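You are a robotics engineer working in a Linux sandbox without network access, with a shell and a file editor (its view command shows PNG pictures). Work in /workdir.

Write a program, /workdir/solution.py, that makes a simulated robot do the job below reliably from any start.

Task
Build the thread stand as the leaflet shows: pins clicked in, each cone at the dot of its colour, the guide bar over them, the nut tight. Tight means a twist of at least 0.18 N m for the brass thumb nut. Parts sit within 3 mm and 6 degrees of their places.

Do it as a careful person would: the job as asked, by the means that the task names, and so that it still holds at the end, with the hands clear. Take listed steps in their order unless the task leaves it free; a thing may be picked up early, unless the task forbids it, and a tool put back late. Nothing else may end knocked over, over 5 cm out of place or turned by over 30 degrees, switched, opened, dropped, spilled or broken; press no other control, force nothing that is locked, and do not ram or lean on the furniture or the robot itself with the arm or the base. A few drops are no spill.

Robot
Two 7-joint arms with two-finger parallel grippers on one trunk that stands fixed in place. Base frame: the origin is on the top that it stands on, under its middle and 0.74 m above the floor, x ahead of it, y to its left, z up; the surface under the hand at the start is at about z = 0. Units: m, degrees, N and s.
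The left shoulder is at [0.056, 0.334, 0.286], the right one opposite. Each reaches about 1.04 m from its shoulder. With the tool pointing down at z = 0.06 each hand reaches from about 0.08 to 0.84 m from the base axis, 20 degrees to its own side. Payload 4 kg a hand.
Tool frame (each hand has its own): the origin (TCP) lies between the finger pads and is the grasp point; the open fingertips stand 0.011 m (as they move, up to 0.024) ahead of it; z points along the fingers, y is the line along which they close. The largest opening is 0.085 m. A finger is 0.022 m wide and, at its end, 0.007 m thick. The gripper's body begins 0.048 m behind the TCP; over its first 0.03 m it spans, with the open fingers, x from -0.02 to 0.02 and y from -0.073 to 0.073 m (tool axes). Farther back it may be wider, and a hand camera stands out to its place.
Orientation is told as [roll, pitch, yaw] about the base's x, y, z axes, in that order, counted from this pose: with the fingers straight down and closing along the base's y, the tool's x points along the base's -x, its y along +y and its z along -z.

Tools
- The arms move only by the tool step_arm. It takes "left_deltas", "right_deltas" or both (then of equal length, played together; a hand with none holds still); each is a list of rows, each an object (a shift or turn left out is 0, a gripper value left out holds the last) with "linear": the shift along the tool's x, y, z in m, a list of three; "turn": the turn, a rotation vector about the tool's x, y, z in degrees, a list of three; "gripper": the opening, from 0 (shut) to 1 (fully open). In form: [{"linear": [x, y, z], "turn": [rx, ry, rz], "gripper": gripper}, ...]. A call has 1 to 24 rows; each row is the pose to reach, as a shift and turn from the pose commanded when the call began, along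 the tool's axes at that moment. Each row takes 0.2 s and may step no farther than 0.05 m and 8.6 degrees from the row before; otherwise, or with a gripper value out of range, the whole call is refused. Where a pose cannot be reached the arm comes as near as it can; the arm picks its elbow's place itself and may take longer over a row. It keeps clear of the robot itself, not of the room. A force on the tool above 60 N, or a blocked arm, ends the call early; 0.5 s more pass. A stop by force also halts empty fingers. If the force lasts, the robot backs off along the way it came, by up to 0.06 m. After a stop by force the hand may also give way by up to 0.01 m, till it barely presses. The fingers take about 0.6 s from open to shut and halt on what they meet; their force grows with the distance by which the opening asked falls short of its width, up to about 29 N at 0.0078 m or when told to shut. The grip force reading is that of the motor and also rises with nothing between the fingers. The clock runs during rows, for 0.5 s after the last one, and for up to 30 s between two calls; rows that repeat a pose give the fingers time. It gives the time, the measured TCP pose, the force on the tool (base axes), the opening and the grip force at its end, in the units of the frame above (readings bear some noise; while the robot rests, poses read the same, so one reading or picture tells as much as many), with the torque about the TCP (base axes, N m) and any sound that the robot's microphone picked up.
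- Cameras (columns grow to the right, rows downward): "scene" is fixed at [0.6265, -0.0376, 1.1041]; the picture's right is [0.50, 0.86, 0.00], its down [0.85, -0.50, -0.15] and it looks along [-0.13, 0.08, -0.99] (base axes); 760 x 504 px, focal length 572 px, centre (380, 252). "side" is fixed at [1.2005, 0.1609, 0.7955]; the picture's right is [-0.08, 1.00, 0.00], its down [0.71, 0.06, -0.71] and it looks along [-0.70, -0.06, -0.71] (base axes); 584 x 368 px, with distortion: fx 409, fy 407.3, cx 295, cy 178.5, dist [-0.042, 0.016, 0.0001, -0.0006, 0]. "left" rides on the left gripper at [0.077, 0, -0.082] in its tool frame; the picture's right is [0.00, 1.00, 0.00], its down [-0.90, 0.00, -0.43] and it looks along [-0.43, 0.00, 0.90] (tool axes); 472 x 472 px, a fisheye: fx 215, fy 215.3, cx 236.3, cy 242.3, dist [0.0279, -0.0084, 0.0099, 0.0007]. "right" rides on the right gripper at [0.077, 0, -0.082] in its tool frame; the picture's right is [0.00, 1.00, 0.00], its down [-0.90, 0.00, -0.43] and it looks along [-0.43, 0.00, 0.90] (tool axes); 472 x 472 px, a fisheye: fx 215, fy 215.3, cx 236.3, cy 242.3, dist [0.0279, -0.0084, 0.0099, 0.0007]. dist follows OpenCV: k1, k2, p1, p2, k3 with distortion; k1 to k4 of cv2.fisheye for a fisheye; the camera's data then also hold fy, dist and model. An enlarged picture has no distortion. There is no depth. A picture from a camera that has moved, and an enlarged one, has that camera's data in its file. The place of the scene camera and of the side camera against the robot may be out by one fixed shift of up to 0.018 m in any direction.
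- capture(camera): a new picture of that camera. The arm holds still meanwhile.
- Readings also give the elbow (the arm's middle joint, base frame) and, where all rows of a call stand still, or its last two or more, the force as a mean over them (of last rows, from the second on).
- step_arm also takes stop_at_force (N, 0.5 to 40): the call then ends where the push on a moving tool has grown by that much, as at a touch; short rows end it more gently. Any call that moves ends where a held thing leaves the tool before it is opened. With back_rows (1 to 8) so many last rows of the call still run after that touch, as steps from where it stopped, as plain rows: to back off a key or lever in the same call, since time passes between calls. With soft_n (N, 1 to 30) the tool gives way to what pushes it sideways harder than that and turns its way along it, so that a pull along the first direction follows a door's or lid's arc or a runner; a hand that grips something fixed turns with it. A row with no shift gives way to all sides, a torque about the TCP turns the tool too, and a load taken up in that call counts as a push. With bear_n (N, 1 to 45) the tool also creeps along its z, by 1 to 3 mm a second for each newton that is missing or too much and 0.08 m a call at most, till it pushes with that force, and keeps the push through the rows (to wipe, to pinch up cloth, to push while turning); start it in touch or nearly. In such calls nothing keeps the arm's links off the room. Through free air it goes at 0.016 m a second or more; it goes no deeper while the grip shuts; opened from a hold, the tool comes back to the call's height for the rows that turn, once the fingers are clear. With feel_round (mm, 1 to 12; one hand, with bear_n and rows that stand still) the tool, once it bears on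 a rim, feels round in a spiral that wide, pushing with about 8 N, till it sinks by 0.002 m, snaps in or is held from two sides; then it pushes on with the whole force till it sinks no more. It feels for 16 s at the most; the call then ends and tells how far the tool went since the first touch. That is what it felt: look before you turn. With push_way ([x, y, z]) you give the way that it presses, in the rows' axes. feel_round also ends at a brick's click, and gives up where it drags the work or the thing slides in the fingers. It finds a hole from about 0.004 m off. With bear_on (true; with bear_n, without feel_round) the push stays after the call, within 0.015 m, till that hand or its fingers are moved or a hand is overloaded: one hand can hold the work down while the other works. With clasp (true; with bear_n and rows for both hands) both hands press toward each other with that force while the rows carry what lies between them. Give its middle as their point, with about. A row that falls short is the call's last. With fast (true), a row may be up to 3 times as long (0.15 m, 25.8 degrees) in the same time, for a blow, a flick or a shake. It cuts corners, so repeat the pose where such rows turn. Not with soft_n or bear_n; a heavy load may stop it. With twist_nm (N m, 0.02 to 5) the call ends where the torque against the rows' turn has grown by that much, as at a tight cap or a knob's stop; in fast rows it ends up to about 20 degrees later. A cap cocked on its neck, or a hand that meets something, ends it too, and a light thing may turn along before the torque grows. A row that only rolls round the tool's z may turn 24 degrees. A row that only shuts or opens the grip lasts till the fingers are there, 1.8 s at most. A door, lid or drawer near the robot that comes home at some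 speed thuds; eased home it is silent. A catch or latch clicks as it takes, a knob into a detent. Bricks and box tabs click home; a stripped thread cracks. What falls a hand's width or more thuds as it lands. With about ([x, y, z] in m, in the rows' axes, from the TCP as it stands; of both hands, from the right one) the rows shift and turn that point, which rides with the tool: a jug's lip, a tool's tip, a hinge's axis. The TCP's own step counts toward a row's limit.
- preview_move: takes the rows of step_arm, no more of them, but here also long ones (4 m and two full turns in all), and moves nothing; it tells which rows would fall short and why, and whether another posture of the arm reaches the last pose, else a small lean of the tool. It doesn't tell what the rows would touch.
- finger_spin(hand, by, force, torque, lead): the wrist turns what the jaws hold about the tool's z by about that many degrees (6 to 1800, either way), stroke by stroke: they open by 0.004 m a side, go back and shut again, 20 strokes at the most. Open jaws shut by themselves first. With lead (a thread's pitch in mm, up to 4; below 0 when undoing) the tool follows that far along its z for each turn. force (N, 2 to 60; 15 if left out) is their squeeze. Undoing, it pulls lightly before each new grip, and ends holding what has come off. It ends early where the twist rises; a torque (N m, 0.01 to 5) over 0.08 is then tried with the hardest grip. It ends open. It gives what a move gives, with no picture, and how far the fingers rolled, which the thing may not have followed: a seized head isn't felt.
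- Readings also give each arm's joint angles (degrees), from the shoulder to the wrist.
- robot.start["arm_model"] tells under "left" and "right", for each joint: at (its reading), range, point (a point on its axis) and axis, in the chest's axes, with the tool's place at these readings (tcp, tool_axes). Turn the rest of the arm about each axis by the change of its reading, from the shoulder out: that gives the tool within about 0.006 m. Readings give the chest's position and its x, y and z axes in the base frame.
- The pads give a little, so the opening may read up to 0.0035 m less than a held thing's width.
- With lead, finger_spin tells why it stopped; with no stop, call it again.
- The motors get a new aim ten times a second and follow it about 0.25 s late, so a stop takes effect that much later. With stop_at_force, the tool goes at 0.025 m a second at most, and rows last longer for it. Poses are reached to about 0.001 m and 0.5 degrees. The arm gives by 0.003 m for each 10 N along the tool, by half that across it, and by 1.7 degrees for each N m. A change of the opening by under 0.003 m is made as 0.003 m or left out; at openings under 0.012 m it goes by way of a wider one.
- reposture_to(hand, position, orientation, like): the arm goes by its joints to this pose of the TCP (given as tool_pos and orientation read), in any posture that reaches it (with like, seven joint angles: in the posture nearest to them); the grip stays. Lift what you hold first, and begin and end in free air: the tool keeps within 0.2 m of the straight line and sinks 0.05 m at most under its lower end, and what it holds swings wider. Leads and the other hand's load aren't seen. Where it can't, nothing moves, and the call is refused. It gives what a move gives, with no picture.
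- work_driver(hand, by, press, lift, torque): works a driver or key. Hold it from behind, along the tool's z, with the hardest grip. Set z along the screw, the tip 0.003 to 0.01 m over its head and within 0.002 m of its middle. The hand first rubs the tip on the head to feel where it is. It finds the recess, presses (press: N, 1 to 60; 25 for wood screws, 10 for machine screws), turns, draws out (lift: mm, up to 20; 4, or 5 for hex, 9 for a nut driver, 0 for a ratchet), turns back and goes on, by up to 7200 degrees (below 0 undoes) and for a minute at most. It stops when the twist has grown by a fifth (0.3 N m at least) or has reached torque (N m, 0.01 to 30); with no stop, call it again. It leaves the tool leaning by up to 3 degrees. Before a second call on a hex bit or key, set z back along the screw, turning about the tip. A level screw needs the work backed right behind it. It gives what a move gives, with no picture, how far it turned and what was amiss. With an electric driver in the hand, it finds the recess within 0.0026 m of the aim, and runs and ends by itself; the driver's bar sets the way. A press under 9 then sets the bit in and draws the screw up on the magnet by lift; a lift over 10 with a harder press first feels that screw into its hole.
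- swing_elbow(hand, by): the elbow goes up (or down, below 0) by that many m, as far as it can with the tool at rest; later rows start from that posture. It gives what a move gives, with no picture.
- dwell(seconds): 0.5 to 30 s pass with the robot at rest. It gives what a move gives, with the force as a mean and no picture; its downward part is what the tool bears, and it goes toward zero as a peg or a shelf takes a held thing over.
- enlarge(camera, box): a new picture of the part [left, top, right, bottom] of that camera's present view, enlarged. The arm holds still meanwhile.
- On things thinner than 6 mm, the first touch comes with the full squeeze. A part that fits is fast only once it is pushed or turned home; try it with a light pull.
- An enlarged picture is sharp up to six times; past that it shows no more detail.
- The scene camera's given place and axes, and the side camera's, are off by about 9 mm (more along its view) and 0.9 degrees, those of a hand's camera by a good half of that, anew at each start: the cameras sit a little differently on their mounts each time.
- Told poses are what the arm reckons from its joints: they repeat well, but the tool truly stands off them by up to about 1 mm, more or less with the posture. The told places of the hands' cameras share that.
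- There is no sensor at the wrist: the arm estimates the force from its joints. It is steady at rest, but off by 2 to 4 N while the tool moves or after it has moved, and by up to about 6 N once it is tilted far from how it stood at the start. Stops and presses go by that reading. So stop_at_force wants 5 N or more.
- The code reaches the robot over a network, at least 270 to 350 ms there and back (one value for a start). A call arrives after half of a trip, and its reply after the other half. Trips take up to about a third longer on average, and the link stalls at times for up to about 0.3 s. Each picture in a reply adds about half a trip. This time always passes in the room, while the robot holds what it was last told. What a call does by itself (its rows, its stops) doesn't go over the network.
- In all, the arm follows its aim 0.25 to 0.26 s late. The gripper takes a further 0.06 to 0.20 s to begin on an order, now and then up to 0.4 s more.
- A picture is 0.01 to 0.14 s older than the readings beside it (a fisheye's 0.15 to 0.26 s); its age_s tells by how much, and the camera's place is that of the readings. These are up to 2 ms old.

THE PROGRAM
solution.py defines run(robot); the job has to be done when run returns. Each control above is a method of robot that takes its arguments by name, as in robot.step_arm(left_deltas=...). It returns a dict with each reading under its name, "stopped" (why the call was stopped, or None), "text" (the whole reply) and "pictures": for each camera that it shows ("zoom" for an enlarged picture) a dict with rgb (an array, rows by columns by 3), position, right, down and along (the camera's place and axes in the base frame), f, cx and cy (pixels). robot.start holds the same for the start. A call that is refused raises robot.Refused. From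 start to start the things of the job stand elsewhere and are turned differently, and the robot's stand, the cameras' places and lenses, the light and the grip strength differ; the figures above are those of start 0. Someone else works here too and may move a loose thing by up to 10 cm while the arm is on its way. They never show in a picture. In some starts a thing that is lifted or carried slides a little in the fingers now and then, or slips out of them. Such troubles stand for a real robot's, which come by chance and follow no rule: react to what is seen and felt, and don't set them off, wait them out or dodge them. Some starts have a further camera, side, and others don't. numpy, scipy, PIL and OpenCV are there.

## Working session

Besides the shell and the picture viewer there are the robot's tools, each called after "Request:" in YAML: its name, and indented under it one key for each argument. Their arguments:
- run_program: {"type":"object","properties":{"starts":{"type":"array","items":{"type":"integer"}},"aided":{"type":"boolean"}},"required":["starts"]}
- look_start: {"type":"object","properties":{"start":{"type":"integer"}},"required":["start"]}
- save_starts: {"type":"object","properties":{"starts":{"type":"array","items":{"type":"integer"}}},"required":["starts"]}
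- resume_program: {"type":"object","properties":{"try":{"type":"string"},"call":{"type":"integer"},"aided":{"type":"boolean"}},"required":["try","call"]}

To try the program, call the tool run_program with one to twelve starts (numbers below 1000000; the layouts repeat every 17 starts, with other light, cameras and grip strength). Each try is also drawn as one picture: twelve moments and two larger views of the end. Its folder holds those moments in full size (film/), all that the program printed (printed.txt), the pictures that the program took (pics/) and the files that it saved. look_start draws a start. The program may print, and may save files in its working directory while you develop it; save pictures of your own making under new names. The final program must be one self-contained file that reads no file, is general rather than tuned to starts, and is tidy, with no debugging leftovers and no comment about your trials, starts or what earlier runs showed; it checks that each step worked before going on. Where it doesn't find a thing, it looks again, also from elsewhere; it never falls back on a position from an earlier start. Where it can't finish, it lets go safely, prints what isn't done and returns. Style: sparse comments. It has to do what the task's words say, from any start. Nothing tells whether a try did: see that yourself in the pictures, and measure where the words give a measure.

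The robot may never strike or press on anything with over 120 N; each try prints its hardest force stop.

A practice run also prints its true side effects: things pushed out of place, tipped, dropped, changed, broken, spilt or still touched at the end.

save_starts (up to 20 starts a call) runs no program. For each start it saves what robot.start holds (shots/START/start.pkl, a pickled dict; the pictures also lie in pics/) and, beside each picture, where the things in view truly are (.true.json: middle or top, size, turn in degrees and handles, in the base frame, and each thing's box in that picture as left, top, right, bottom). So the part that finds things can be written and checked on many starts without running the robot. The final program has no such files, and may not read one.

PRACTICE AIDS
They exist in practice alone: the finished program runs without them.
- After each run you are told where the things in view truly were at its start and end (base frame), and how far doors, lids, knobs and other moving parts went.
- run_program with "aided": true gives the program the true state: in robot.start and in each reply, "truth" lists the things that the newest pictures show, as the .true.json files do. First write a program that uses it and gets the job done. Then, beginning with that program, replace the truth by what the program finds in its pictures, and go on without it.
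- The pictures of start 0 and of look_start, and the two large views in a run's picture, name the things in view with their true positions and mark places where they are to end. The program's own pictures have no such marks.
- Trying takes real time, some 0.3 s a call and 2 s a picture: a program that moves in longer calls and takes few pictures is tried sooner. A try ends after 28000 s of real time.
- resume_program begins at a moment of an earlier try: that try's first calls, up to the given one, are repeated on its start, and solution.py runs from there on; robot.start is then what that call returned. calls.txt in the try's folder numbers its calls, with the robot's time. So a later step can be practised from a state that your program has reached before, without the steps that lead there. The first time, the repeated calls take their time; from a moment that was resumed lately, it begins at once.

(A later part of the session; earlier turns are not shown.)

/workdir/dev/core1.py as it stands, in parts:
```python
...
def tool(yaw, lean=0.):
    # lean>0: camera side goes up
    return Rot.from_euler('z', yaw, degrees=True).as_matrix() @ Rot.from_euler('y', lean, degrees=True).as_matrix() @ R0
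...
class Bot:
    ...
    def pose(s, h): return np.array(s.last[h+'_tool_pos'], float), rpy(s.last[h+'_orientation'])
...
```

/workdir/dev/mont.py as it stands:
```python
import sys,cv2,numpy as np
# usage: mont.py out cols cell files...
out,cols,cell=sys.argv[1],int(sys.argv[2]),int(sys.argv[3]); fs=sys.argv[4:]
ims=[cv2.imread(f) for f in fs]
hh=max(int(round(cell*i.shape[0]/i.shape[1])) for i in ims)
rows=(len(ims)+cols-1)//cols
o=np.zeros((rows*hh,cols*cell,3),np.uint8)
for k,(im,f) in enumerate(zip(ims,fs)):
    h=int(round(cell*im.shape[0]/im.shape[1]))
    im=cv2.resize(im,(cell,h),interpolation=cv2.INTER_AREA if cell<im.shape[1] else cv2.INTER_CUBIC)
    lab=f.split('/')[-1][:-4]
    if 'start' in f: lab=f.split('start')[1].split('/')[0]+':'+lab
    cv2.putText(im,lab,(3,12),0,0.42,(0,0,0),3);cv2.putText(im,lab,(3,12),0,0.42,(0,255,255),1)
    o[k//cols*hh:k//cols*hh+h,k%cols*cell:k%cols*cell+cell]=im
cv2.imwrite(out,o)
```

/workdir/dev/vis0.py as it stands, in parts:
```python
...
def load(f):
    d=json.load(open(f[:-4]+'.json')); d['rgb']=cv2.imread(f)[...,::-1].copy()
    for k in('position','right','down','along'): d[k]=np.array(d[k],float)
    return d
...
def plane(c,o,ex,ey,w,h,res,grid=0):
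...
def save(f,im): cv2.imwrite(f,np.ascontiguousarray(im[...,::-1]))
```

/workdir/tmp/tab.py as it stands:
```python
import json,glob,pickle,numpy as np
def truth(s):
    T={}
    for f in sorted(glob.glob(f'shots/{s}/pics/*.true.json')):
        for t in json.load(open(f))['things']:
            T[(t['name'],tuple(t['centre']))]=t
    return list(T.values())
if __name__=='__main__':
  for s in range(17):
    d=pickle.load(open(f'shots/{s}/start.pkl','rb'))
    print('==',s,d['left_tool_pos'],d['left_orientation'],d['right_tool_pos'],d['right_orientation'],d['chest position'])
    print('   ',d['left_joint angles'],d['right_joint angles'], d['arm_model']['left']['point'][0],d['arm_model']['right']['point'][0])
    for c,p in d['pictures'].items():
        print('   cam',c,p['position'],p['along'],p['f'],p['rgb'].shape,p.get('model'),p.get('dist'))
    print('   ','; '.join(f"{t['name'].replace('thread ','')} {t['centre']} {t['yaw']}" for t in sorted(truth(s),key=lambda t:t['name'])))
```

View /workdir/tmp/a.png

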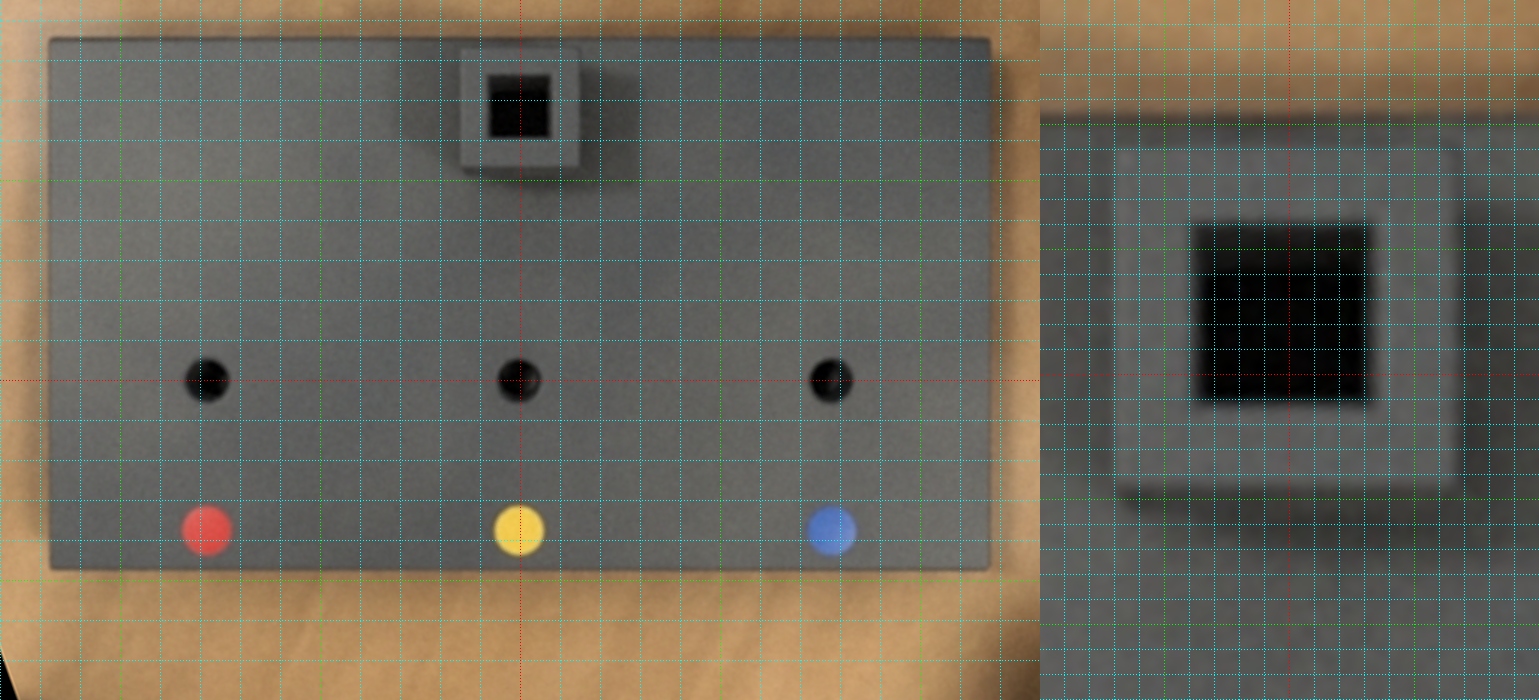

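View /workdir/tmp/b.png

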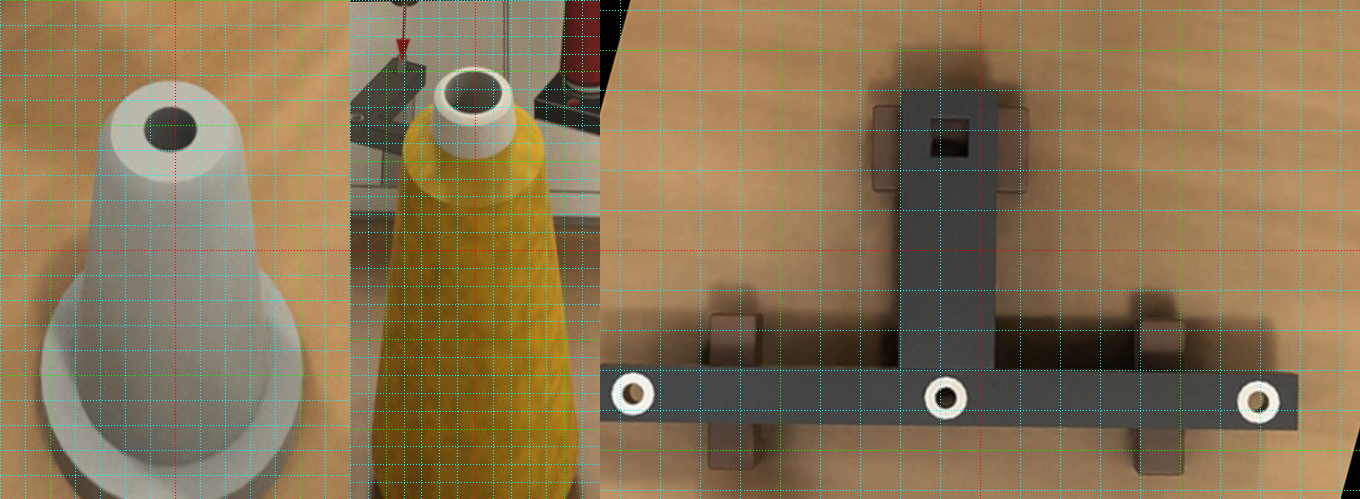

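```bash
cd /workdir; mkdir -p src; cat > src/a_geom.py <<'E'
"""Builds the thread stand: pins, cone holders, cones, mast, guide bar, thumb nut."""
import itertools
import math

import cv2
import numpy as np
from scipy import ndimage
from scipy.optimize import least_squares
from scipy.spatial.transform import Rotation

MM = 0.001
UP = np.array([0.0, 0.0, 1.0])
HANDS = ("left", "right")
TOOL_DOWN = np.diag([-1.0, 1.0, -1.0])


class Trouble(Exception):
    """A step did not work; it may be tried again."""


def wrap(angle, period=360.0):
    return (angle + period / 2) % period - period / 2


def unit(v):
    return v / (np.linalg.norm(v, axis=-1, keepdims=True) + 1e-12)


def heading(v):
    return math.degrees(math.atan2(v[1], v[0]))


def rot(axis, degrees):
    x, y, z = axis
    k = np.array([[0.0, -z, y], [z, 0.0, -x], [-y, x, 0.0]])
    a = math.radians(degrees)
    return np.eye(3) + math.sin(a) * k + (1 - math.cos(a)) * k @ k


def turn_of(matrix):
    return Rotation.from_matrix(matrix).as_rotvec(degrees=True)


class Pose:
    def __init__(self, p, R=None):
        self.p = np.array(p, float)
        self.R = np.eye(3) if R is None else np.array(R, float)

    def __mul__(self, other):
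        return Pose(self.p + self.R @ other.p, self.R @ other.R)

    def __call__(self, points):
        return np.asarray(points, float) @ self.R.T + self.p

    def inv(self):
        return Pose(-self.R.T @ self.p, self.R.T)

    def moved(self, shift):
        return Pose(self.p + shift, self.R)

    def raised(self, dz):
        return self.moved(UP * dz)

    def nudged(self, step):
        """Shifted and turned (radians) along its own axes."""
        return self * Pose(step[:3], Rotation.from_rotvec(step[3:6]).as_matrix())

    def toward(self, other, share):
        turn = Rotation.from_rotvec(turn_of(self.R.T @ other.R) * share, degrees=True)
        return Pose(self.p + (other.p - self.p) * share, self.R @ turn.as_matrix())

    def gap(self, other):
        return np.linalg.norm(self.p - other.p), np.linalg.norm(turn_of(self.R.T @ other.R))

    @property
    def yaw(self):
        return heading(self.R[:, 0])

    @property
    def tilt(self):
        return math.degrees(math.acos(np.clip(self.R[2, 2], -1, 1)))


def upright(p, yaw=0.0):
    return Pose(p, rot(UP, yaw))


def tool_pose(p, yaw, lean=0.0):
    """Fingers down; a lean above 0 lifts the side with the camera."""
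    return Pose(p, rot(UP, yaw) @ rot((0, 1, 0), lean) @ TOOL_DOWN)


class Kinematics:
    """One arm's joints, for planning with the elbow up."""

    def __init__(self, start, hand):
        model = start["arm_model"][hand]
        chest = Pose(start["chest position"], np.array(start["chest axes"]).T)
        self.at = np.array(model["at"], float)
        self.low, self.high = np.array(model["range"], float).T
        self.points = chest(model["point"])
        self.axes = unit(np.array(model["axis"], float) @ chest.R.T)
        self.tool = chest * Pose(model["tcp"], Rotation.from_matrix(np.array(model["tool_axes"]).T).as_matrix())
        self.shoulder = np.array([*self.points[0, :2], self.points[1, 2]])
        self.upper = np.linalg.norm(self.points[3] - self.points[1])
        self.fore = np.linalg.norm(self.points[5] - self.points[3])
        self.hand = np.linalg.norm(self.tool.p - self.points[5])
        self.home = np.array([0.0, 30.0, 0.0, 80.0, 0.0, 70.0, 0.0])

    def forward(self, q):
        R, t = np.eye(3), np.zeros(3)
        points, axes = np.empty((7, 3)), np.empty((7, 3))
        for i in range(7):
            points[i], axes[i] = R @ self.points[i] + t, R @ self.axes[i]
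            turn = rot(axes[i], q[i] - self.at[i])
            R, t = turn @ R, turn @ (t - points[i]) + points[i]
        return Pose(t, R) * self.tool, points, axes

    def solve(self, pose):
        """Joint angles with the elbow up, or None where the pose is out of reach."""
        to_wrist = pose.p - pose.R[:, 2] * self.hand - self.shoulder
        reach = np.linalg.norm(to_wrist)
        if not abs(self.upper - self.fore) + 0.02 < reach < self.upper + self.fore - 0.004:
            return None
        q = self.home.copy()
        _, points, axes = self.forward(q)
        q[0] = wrap(heading(to_wrist) - heading(np.cross(axes[1], UP))) * np.sign(axes[0, 2])
        q[3] = math.degrees(math.acos((reach ** 2 - self.upper ** 2 - self.fore ** 2) / (2 * self.upper * self.fore)))
        q[1] = math.degrees(math.acos(to_wrist[2] / reach) - math.asin(self.fore * math.sin(math.radians(q[3])) / reach))
        _, points, axes = self.forward(q)
        fore, z = unit(points[5] - points[3]), pose.R[:, 2]
        bend = math.degrees(math.acos(np.clip(fore @ z, -1, 1)))
        q[5] = bend
        q[4] = self._angle(axes[4], self.forward(q)[0].R[:, 2], z)
        now, _, axes = self.forward(q)
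        q[6] = self._angle(axes[6], now.R[:, 0], pose.R[:, 0])
        return q

    @staticmethod
    def _angle(axis, a, b):
        return math.degrees(math.atan2(axis @ np.cross(a, b), a @ b - (a @ axis) * (b @ axis)))

    def margin(self, q):
        """Degrees to the nearest joint limit or stretched elbow."""
        if q is None:
            return -99.0
        return min((q - self.low).min(), (self.high - q).min(), q[3] - 15, q[5] - 5, 100 - abs(q[4]))
E
cat > tmp/tk.py <<'E'
import pickle,time
exec(open('src/a_geom.py').read())
for s in (0,7):
  st=pickle.load(open(f'shots/{s}/start.pkl','rb'))
  for h in HANDS:
    K=Kinematics(st,h); print(h,K.upper,K.fore,K.hand,K.shoulder)
    for P in (tool_pose([.4,-.4,.42],-90),tool_pose([.42,.33,.42],90),tool_pose([.5,0,.1],170,25),tool_pose([.3,0.1,.1],60,-15)):
        t=time.time();q=K.solve(P);t=time.time()-t
        print(None if q is None else (np.round(q,1),np.round(K.forward(q)[0].gap(P),4),round(K.margin(q)),round(t,4)))
E
python3 tmp/tk.py; grep -h -o '"name": "thread stand leaflet[^}]*}' shots/2/pics/*.true.json
```

```text
left 0.42089545020111585 0.3144729718115692 0.3095002907914628 [0.06   0.3299 0.2857]
None
(array([-0. ,  6.4,  0. , 79. , -0. , 94.6, 90. ]), array([0.0013, 0.0082]), 22, 0.001)
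(array([ 44.6,  35.4,   0. , 106.7,  40.3,  22.5, -70.3]), array([0.004 , 0.7716]), 18, 0.0008)
(array([ 56.3,  26.5,   0. , 120.3,  20.4,  42.2,  47.4]), array([0.0025, 0.4144]), 25, 0.0007)
right 0.42083872207771 0.31448042864381875 0.3095012924044099 [ 0.06   -0.3301  0.2857]
(array([-11.6,   4.6,   0. ,  81. ,   0. ,  94.4, 101.6]), array([0.0013, 0.0015]), 23, 0.0008)
None
(array([ 48.6,  38.4,   0. ,  99.9,  39.5,  35.3, -90.2]), array([0.0039, 0.7674]), 30, 0.0007)
(array([ 61. ,  31.1,   0. , 110.6,   0.7,  23.3, 178.4]), array([0.0013, 0.0416]), -3, 0.0007)
left 0.42090630786435124 0.3144667231997688 0.3095020193795188 [0.0599 0.3298 0.2859]
None
(array([-0. ,  6.4,  0. , 79. ,  0. , 94.6, 90. ]), array([0.0014, 0.0022]), 22, 0.0007)
(array([ 44.6,  35.5,   0. , 106.7,  40.4,  22.5, -70.4]), array([0.004 , 0.7868]), 18, 0.0007)
(array([ 56.2,  26.6,   0. , 120.3,  20.4,  42.1,  47.4]), array([0.0025, 0.4256]), 25, 0.0008)
right 0.42077630636717184 0.3143829034791809 0.30950006462034874 [ 0.0599 -0.3302  0.2859]
(array([-11.6,   4.6,   0. ,  81. ,   0. ,  94.4, 101.6]), array([0.0013, 0.0043]), 23, 0.0007)
None
(array([ 48.6,  38.5,   0. ,  99.9,  39.5,  35.3, -90.2]), array([0.0039, 0.7663]), 30, 0.0009)
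(array([ 61. ,  31.2,   0. , 110.6,   0.7,  23.3, 178.4]), array([0.0015, 0.039 ]), -3, 0.0008)
"name": "thread stand leaflet", "centre": [0.364, 0.5, 0.133], "size": [0.42, 0.193, 0.265], "yaw": 42.0, "tilt": 0, "foot_top_z": [0.0, 0.265], "box": [256, -12, 491, 260]}
"name": "thread stand leaflet", "centre": [0.364, 0.5, 0.133], "size": [0.42, 0.193, 0.265], "yaw": 42.0, "tilt": 0, "foot_top_z": [0.0, 0.265], "box": [390, 100, 490, 294]}
"name": "thread stand leaflet", "centre": [0.364, 0.5, 0.133], "size": [0.42, 0.193, 0.265], "yaw": 42.0, "tilt": 0, "foot_top_z": [0.0, 0.265], "box": [212, 0, 417, 156]}
"name": "thread stand leaflet", "centre": [0.364, 0.5, 0.133], "size": [0.42, 0.193, 0.265], "yaw": 42.0, "tilt": 0, "foot_top_z": [0.0, 0.265], "box": [363, 55, 525, 227]}
```

```bash
cd /workdir; cat src/a_geom.py > solution.py; cat >> solution.py <<'E'
import json
def project(c,P):
    Q=(np.asarray(P,float)-c['position'])@np.array([c['right'],c['down'],c['along']]).T
    x,y,z=Q[...,0],Q[...,1],Q[...,2]
    if c.get('model')=='fisheye':
        r=np.hypot(x,y)+1e-12; t=np.arctan2(r,z); k=c['dist']; t2=t*t
        s=t*(1+t2*(k[0]+t2*(k[1]+t2*(k[2]+t2*k[3]))))/r; u,v=x*s,y*s
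    else:
        z=np.maximum(z,1e-4);u,v=x/z,y/z
    return np.stack([c['cx']+c['f']*u,c['cy']+c.get('fy',c['f'])*v],-1)
def run(robot):
    st=robot.start; K={h:Kinematics(st,h) for h in HANDS}
    robot.step_arm(**{h+'_deltas':[dict(linear=[0,0,-(.42-st[h+'_tool_pos'][2])*i/5]) for i in range(1,6)] for h in HANDS})
    def go(h,P):
        q=K[h].solve(P)
        robot.reposture_to(hand=h,position=P.p.tolist(),orientation=Rotation.from_matrix(P.R@TOOL_DOWN).as_euler('xyz',degrees=True).tolist(),like=q.tolist())
    def keep(name,z):
        cv2.imwrite(name+'.png',z['rgb'][...,::-1]); json.dump({k:np.asarray(v).tolist() for k,v in z.items() if k!='rgb'},open(name+'.json','w'))
    go('right',tool_pose([.32,-.62,.44],-48+180)); go('left',tool_pose([.28,.66,.44],56+180))
    c=robot.capture(camera='scene')['pictures']['scene']; keep('scene',c)
    for k,P in enumerate(([.24,-.06,.03],[.46,.16,.03],[.68,.36,.03])):
        u,v=project(c,P); r=c['f']*.25/np.linalg.norm(P-c['position'])
        keep(f'tile{k}',robot.enlarge(camera='scene',box=[int(max(0,u-r)),int(max(0,v-r)),int(min(760,u+r)),int(min(504,v+r))])['pictures']['zoom'])
    for k,(h,P,yaw) in enumerate((('left',[.68,.36],135+90),('left',[.46,.16],135),('right',[.24,-.06],135))):
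        T=tool_pose([0,0,0],yaw,12); T.p=np.array(P+[.53])-T.R@[.077,0,-.082]
        if k==2: go('left',tool_pose([.28,.66,.44],56+180))
        go(h,T)
        keep(f'hand{k}',robot.enlarge(camera=h,box=[141,98,331,288])['pictures']['zoom'])
E
```

```text
(no output)
```

Request:
run_program:
  starts: [2,14,23,16]

```text
start 2: the program ran to its end; ended at 41 s after 14 calls; force stops 0; side effects: none; picture: runs/007_start2/film.png
truly, at the start (base frame, m): thread stand base middle [0.325, 0.105, 0.024], turned 54.0 degrees; cone holder middle [0.618, 0.068, 0.025], turned 175.0 degrees; red thread cone middle [0.747, 0.415, 0.053], turned -89.0 degrees; cone holder middle [0.841, 0.362, 0.025], turned 17.0 degrees; yellow thread cone middle [0.499, 0.266, 0.053], turned -73.0 degrees; cone holder middle [0.673, 0.221, 0.025], turned 99.0 degrees; blue thread cone middle [0.54, 0.011, 0.053], turned 141.0 degrees; square mast middle [0.418, -0.099, 0.127], turned 33.0 degrees; thread guide bar middle [0.129, -0.071, 0.019], turned 46.0 degrees; spool pin middle [0.295, -0.179, 0.051], turned 33.0 degrees; spool pin middle [0.334, -0.154, 0.051], turned 33.0 degrees; spool pin middle [0.374, -0.128, 0.051], turned 33.0 degrees; brass thumb nut middle [0.488, -0.041, 0.008], turned 140.0 degrees; black thread cone middle [0.612, 0.279, 0.053], turned 45.0 degrees; pin block middle [0.358, -0.139, 0.013], turned 33.0 degrees; thread stand leaflet middle [0.364, 0.5, 0.133], turned 42.0 degrees
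truly, at the end (base frame, m): thread stand base middle [0.325, 0.105, 0.024], turned 54.0 degrees; cone holder middle [0.618, 0.068, 0.025], turned 175.0 degrees; red thread cone middle [0.747, 0.415, 0.053], turned -89.0 degrees; cone holder middle [0.841, 0.362, 0.025], turned 17.0 degrees; yellow thread cone middle [0.499, 0.266, 0.053], turned -73.0 degrees; cone holder middle [0.673, 0.221, 0.025], turned 99.0 degrees; blue thread cone middle [0.54, 0.011, 0.053], turned 141.0 degrees; square mast middle [0.418, -0.099, 0.127], turned 33.0 degrees; thread guide bar middle [0.129, -0.071, 0.019], turned 46.0 degrees; spool pin middle [0.295, -0.179, 0.051], turned 33.0 degrees; spool pin middle [0.334, -0.154, 0.051], turned 33.0 degrees; spool pin middle [0.374, -0.128, 0.051], turned 33.0 degrees; brass thumb nut middle [0.488, -0.041, 0.008], turned 140.0 degrees; thread stand leaflet middle [0.364, 0.5, 0.133], turned 42.0 degrees; wooden rest middle [0.134, -0.076, 0.007], turned 46.0 degrees

start 14: the program ran to its end; ended at 44 s after 14 calls; force stops 0; side effects: none; picture: runs/007_start14/film.png
truly, at the start (base frame, m): thread stand base middle [0.335, 0.125, 0.024], turned -36.0 degrees; cone holder middle [0.369, 0.274, 0.025], turned 138.0 degrees; red thread cone middle [0.664, 0.448, 0.053], turned -11.0 degrees; cone holder middle [0.729, 0.261, 0.025], turned 141.0 degrees; yellow thread cone middle [0.529, 0.398, 0.053], turned 16.0 degrees; cone holder middle [0.784, 0.383, 0.025], turned 155.0 degrees; blue thread cone middle [0.52, 0.279, 0.053], turned 48.0 degrees; square mast middle [0.328, -0.068, 0.127], turned 60.0 degrees; thread guide bar middle [0.184, -0.042, 0.019], turned 43.0 degrees; spool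 pin middle [0.253, -0.195, 0.051], turned 60.0 degrees; spool pin middle [0.277, -0.154, 0.051], turned 60.0 degrees; spool pin middle [0.301, -0.114, 0.051], turned 60.0 degrees; brass thumb nut middle [0.449, -0.052, 0.008], turned 43.0 degrees; black thread cone middle [0.612, 0.35, 0.053], turned 45.0 degrees; pin block middle [0.291, -0.13, 0.013], turned 60.0 degrees; thread stand leaflet middle [0.339, 0.568, 0.133], turned 38.0 degrees
truly, at the end (base frame, m): thread stand base middle [0.335, 0.125, 0.024], turned -36.0 degrees; cone holder middle [0.369, 0.274, 0.025], turned 138.0 degrees; red thread cone middle [0.664, 0.448, 0.053], turned -11.0 degrees; cone holder middle [0.729, 0.261, 0.025], turned 141.0 degrees; yellow thread cone middle [0.529, 0.398, 0.053], turned 16.0 degrees; cone holder middle [0.784, 0.383, 0.025], turned 155.0 degrees; blue thread cone middle [0.52, 0.279, 0.053], turned 48.0 degrees; square mast middle [0.328, -0.068, 0.127], turned 60.0 degrees; thread guide bar middle [0.184, -0.042, 0.019], turned 43.0 degrees; spool pin middle [0.253, -0.195, 0.051], turned 60.0 degrees; spool pin middle [0.277, -0.154, 0.051], turned 60.0 degrees; spool pin middle [0.301, -0.114, 0.051], turned 60.0 degrees; brass thumb nut middle [0.449, -0.052, 0.008], turned 43.0 degrees; thread stand leaflet middle [0.339, 0.568, 0.133], turned 38.0 degrees; wooden rest middle [0.19, -0.047, 0.007], turned 43.0 degrees; pin block middle [0.291, -0.13, 0.013], turned 60.0 degrees

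start 23: the program ran to its end; ended at 42 s after 14 calls; force stops 0; side effects: none; picture: runs/007_start23/film.png
truly, at the start (base frame, m): thread stand base middle [0.485, 0.149, 0.024], turned 129.0 degrees; cone holder middle [0.671, 0.247, 0.025], turned -25.0 degrees; red thread cone middle [0.777, 0.444, 0.053], turned 160.0 degrees; cone holder middle [0.618, 0.493, 0.025], turned 4.0 degrees; yellow thread cone middle [0.487, 0.403, 0.053], turned 73.0 degrees; cone holder middle [0.83, 0.332, 0.025], turned 12.0 degrees; blue thread cone middle [0.563, 0.267, 0.053], turned 61.0 degrees; square mast middle [0.356, -0.091, 0.127], turned 37.0 degrees; thread guide bar middle [0.259, 0.071, 0.019], turned 65.0 degrees; spool pin middle [0.239, -0.18, 0.051], turned 37.0 degrees; spool pin middle [0.276, -0.151, 0.051], turned 37.0 degrees; spool pin middle [0.314, -0.123, 0.051], turned 37.0 degrees; brass thumb nut middle [0.442, -0.01, 0.008], turned -6.0 degrees; thread stand leaflet middle [0.356, 0.523, 0.133], turned 47.0 degrees; black thread cone middle [0.612, 0.35, 0.053], turned 45.0 degrees; pin block middle [0.299, -0.134, 0.013], turned 37.0 degrees
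truly, at the end (base frame, m): thread stand base middle [0.485, 0.149, 0.024], turned 129.0 degrees; cone holder middle [0.671, 0.247, 0.025], turned -25.0 degrees; red thread cone middle [0.777, 0.444, 0.053], turned 160.0 degrees; cone holder middle [0.618, 0.493, 0.025], turned 4.0 degrees; yellow thread cone middle [0.487, 0.403, 0.053], turned 73.0 degrees; cone holder middle [0.83, 0.332, 0.025], turned 12.0 degrees; blue thread cone middle [0.563, 0.267, 0.053], turned 61.0 degrees; square mast middle [0.356, -0.091, 0.127], turned 37.0 degrees; thread guide bar middle [0.259, 0.071, 0.019], turned 65.0 degrees; spool pin middle [0.239, -0.18, 0.051], turned 37.0 degrees; spool pin middle [0.276, -0.151, 0.051], turned 37.0 degrees; spool pin middle [0.314, -0.123, 0.051], turned 37.0 degrees; brass thumb nut middle [0.442, -0.01, 0.008], turned -6.0 degrees; thread stand leaflet middle [0.356, 0.523, 0.133], turned 47.0 degrees; wooden rest middle [0.266, 0.068, 0.007], turned 65.0 degrees; pin block middle [0.299, -0.134, 0.013], turned 37.0 degrees

start 16: the program ran to its end; ended at 42 s after 14 calls; force stops 0; side effects: none; picture: runs/007_start16/film.png
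truly, at the start (base frame, m): thread stand base middle [0.519, 0.063, 0.024], turned 132.0 degrees; cone holder middle [0.748, 0.2, 0.025], turned -109.0 degrees; red thread cone middle [0.597, 0.427, 0.053], turned -180.0 degrees; cone holder middle [0.786, 0.361, 0.025], turned -128.0 degrees; yellow thread cone middle [0.554, 0.34, 0.053], turned -49.0 degrees; cone holder middle [0.428, 0.317, 0.025], turned -174.0 degrees; blue thread cone middle [0.612, 0.244, 0.053], turned -138.0 degrees; square mast middle [0.377, -0.101, 0.127], turned 32.0 degrees; thread guide bar middle [0.237, 0.053, 0.019], turned 38.0 degrees; spool pin middle [0.252, -0.178, 0.051], turned 32.0 degrees; spool pin middle [0.292, -0.154, 0.051], turned 32.0 degrees; spool pin middle [0.332, -0.129, 0.051], turned 32.0 degrees; brass thumb nut middle [0.489, -0.063, 0.008], turned 98.0 degrees; black thread cone middle [0.647, 0.315, 0.053], turned 45.0 degrees; pin block middle [0.316, -0.139, 0.013], turned 32.0 degrees; thread stand leaflet middle [0.387, 0.535, 0.133], turned 53.0 degrees
truly, at the end (base frame, m): thread stand base middle [0.519, 0.063, 0.024], turned 132.0 degrees; cone holder middle [0.748, 0.2, 0.025], turned -109.0 degrees; red thread cone middle [0.597, 0.427, 0.053], turned -180.0 degrees; cone holder middle [0.786, 0.361, 0.025], turned -128.0 degrees; yellow thread cone middle [0.554, 0.34, 0.053], turned -49.0 degrees; cone holder middle [0.428, 0.317, 0.025], turned -174.0 degrees; blue thread cone middle [0.612, 0.244, 0.053], turned -138.0 degrees; square mast middle [0.377, -0.101, 0.127], turned 32.0 degrees; thread guide bar middle [0.237, 0.053, 0.019], turned 38.0 degrees; spool pin middle [0.252, -0.178, 0.051], turned 32.0 degrees; spool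 pin middle [0.292, -0.154, 0.051], turned 32.0 degrees; spool pin middle [0.332, -0.129, 0.051], turned 32.0 degrees; brass thumb nut middle [0.489, -0.063, 0.008], turned 98.0 degrees; thread stand leaflet middle [0.387, 0.535, 0.133], turned 53.0 degrees; wooden rest middle [0.242, 0.047, 0.007], turned 38.0 degrees
```

```bash
cd /workdir/runs; python3 ../dev/mont.py ../tmp/a.png 4 400 007_start2/scene.png 007_start2/tile[01].png 007_start23/tile1.png 007_start2/hand?.png 007_start23/hand2.png
```

```text
(no output)
```

View /workdir/tmp/a.png

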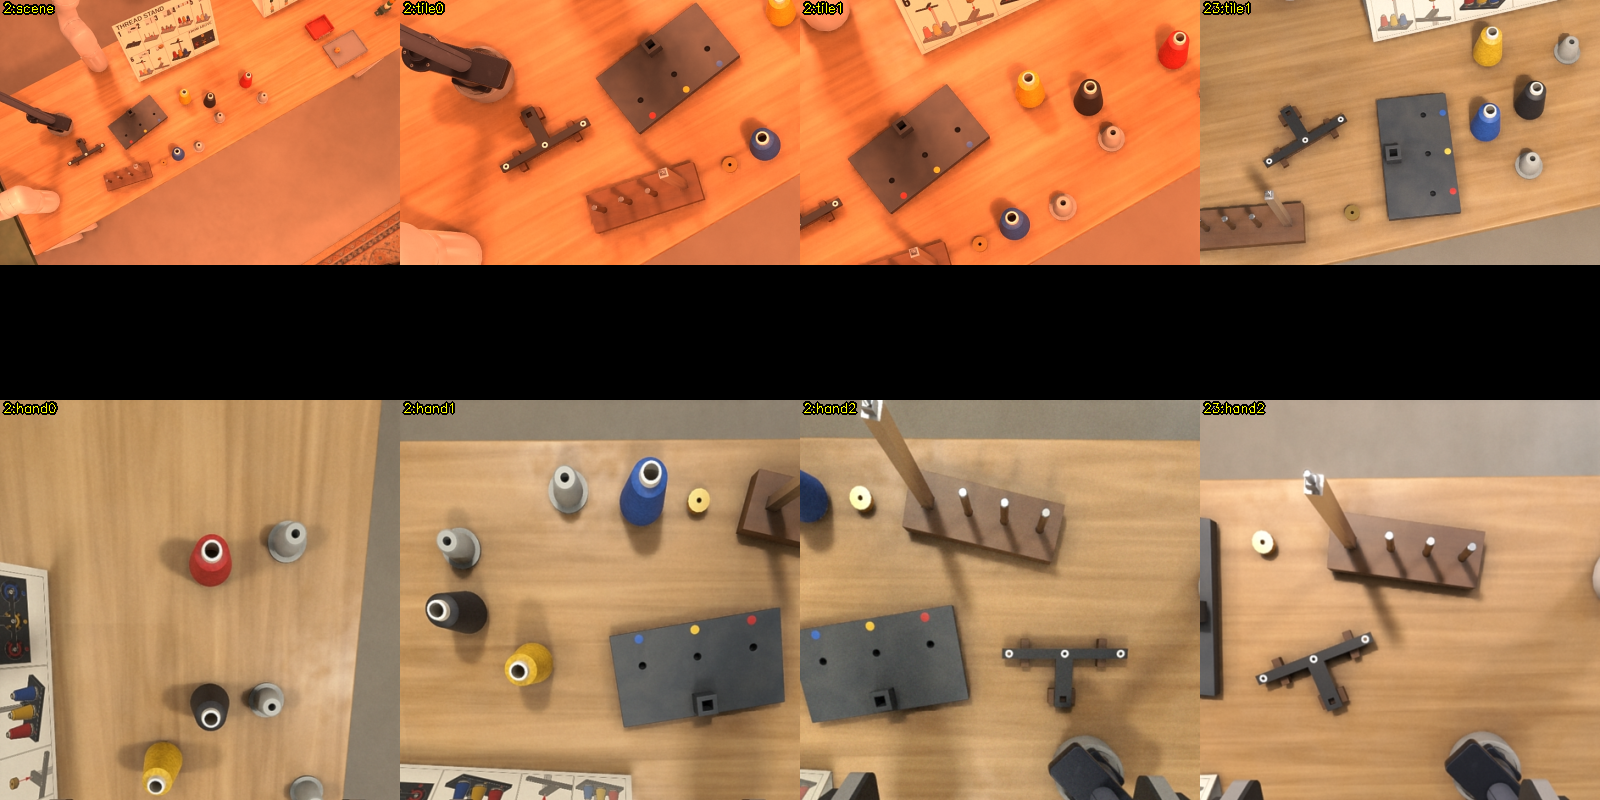

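```bash
cd /workdir; cat > tmp/m.py <<'E'
import sys; sys.path.insert(0,'dev'); sys.path.insert(0,'tmp')
from vis0 import *
from tab import truth
o=[]
for s in range(17):
    T=truth(s); b=[t for t in T if t['name']=='pin block'][0]; a=np.radians(b['yaw']); e=np.array([np.cos(a),np.sin(a)])
    o.append(sorted((np.array(t['centre'][:2])-b['centre'][:2])@e for t in T if t['name'] in('spool pin','square mast')))
print(np.mean(o,0))
D='runs/006_start0/'
a=np.radians(40.3); e=np.array([np.cos(a),np.sin(a),0]); n=np.array([-e[1],e[0],0])
M=np.array([.363,-.12,.236])
A=[plane(load(D+'mast1.png'),M,e,[0,0,-1],.03,.05,.0001,.002),plane(load(D+'mast0.png'),M-[0,0,.012],e,-n,.035,.05,.0001,.002),
 plane(load(D+'nut1.png'),[.414,-.073,.008],-n,[0,0,-1],.045,.05,.0001,.002),plane(load(D+'nut0.png'),[.414,-.073,.015],e,-n,.04,.05,.0001,.002)]
save('tmp/a.png',np.hstack([i[:499] for i in A]))
E
python3 tmp/m.py
```

```text
[-0.07511545 -0.02819022  0.01893758  0.07185632]
```

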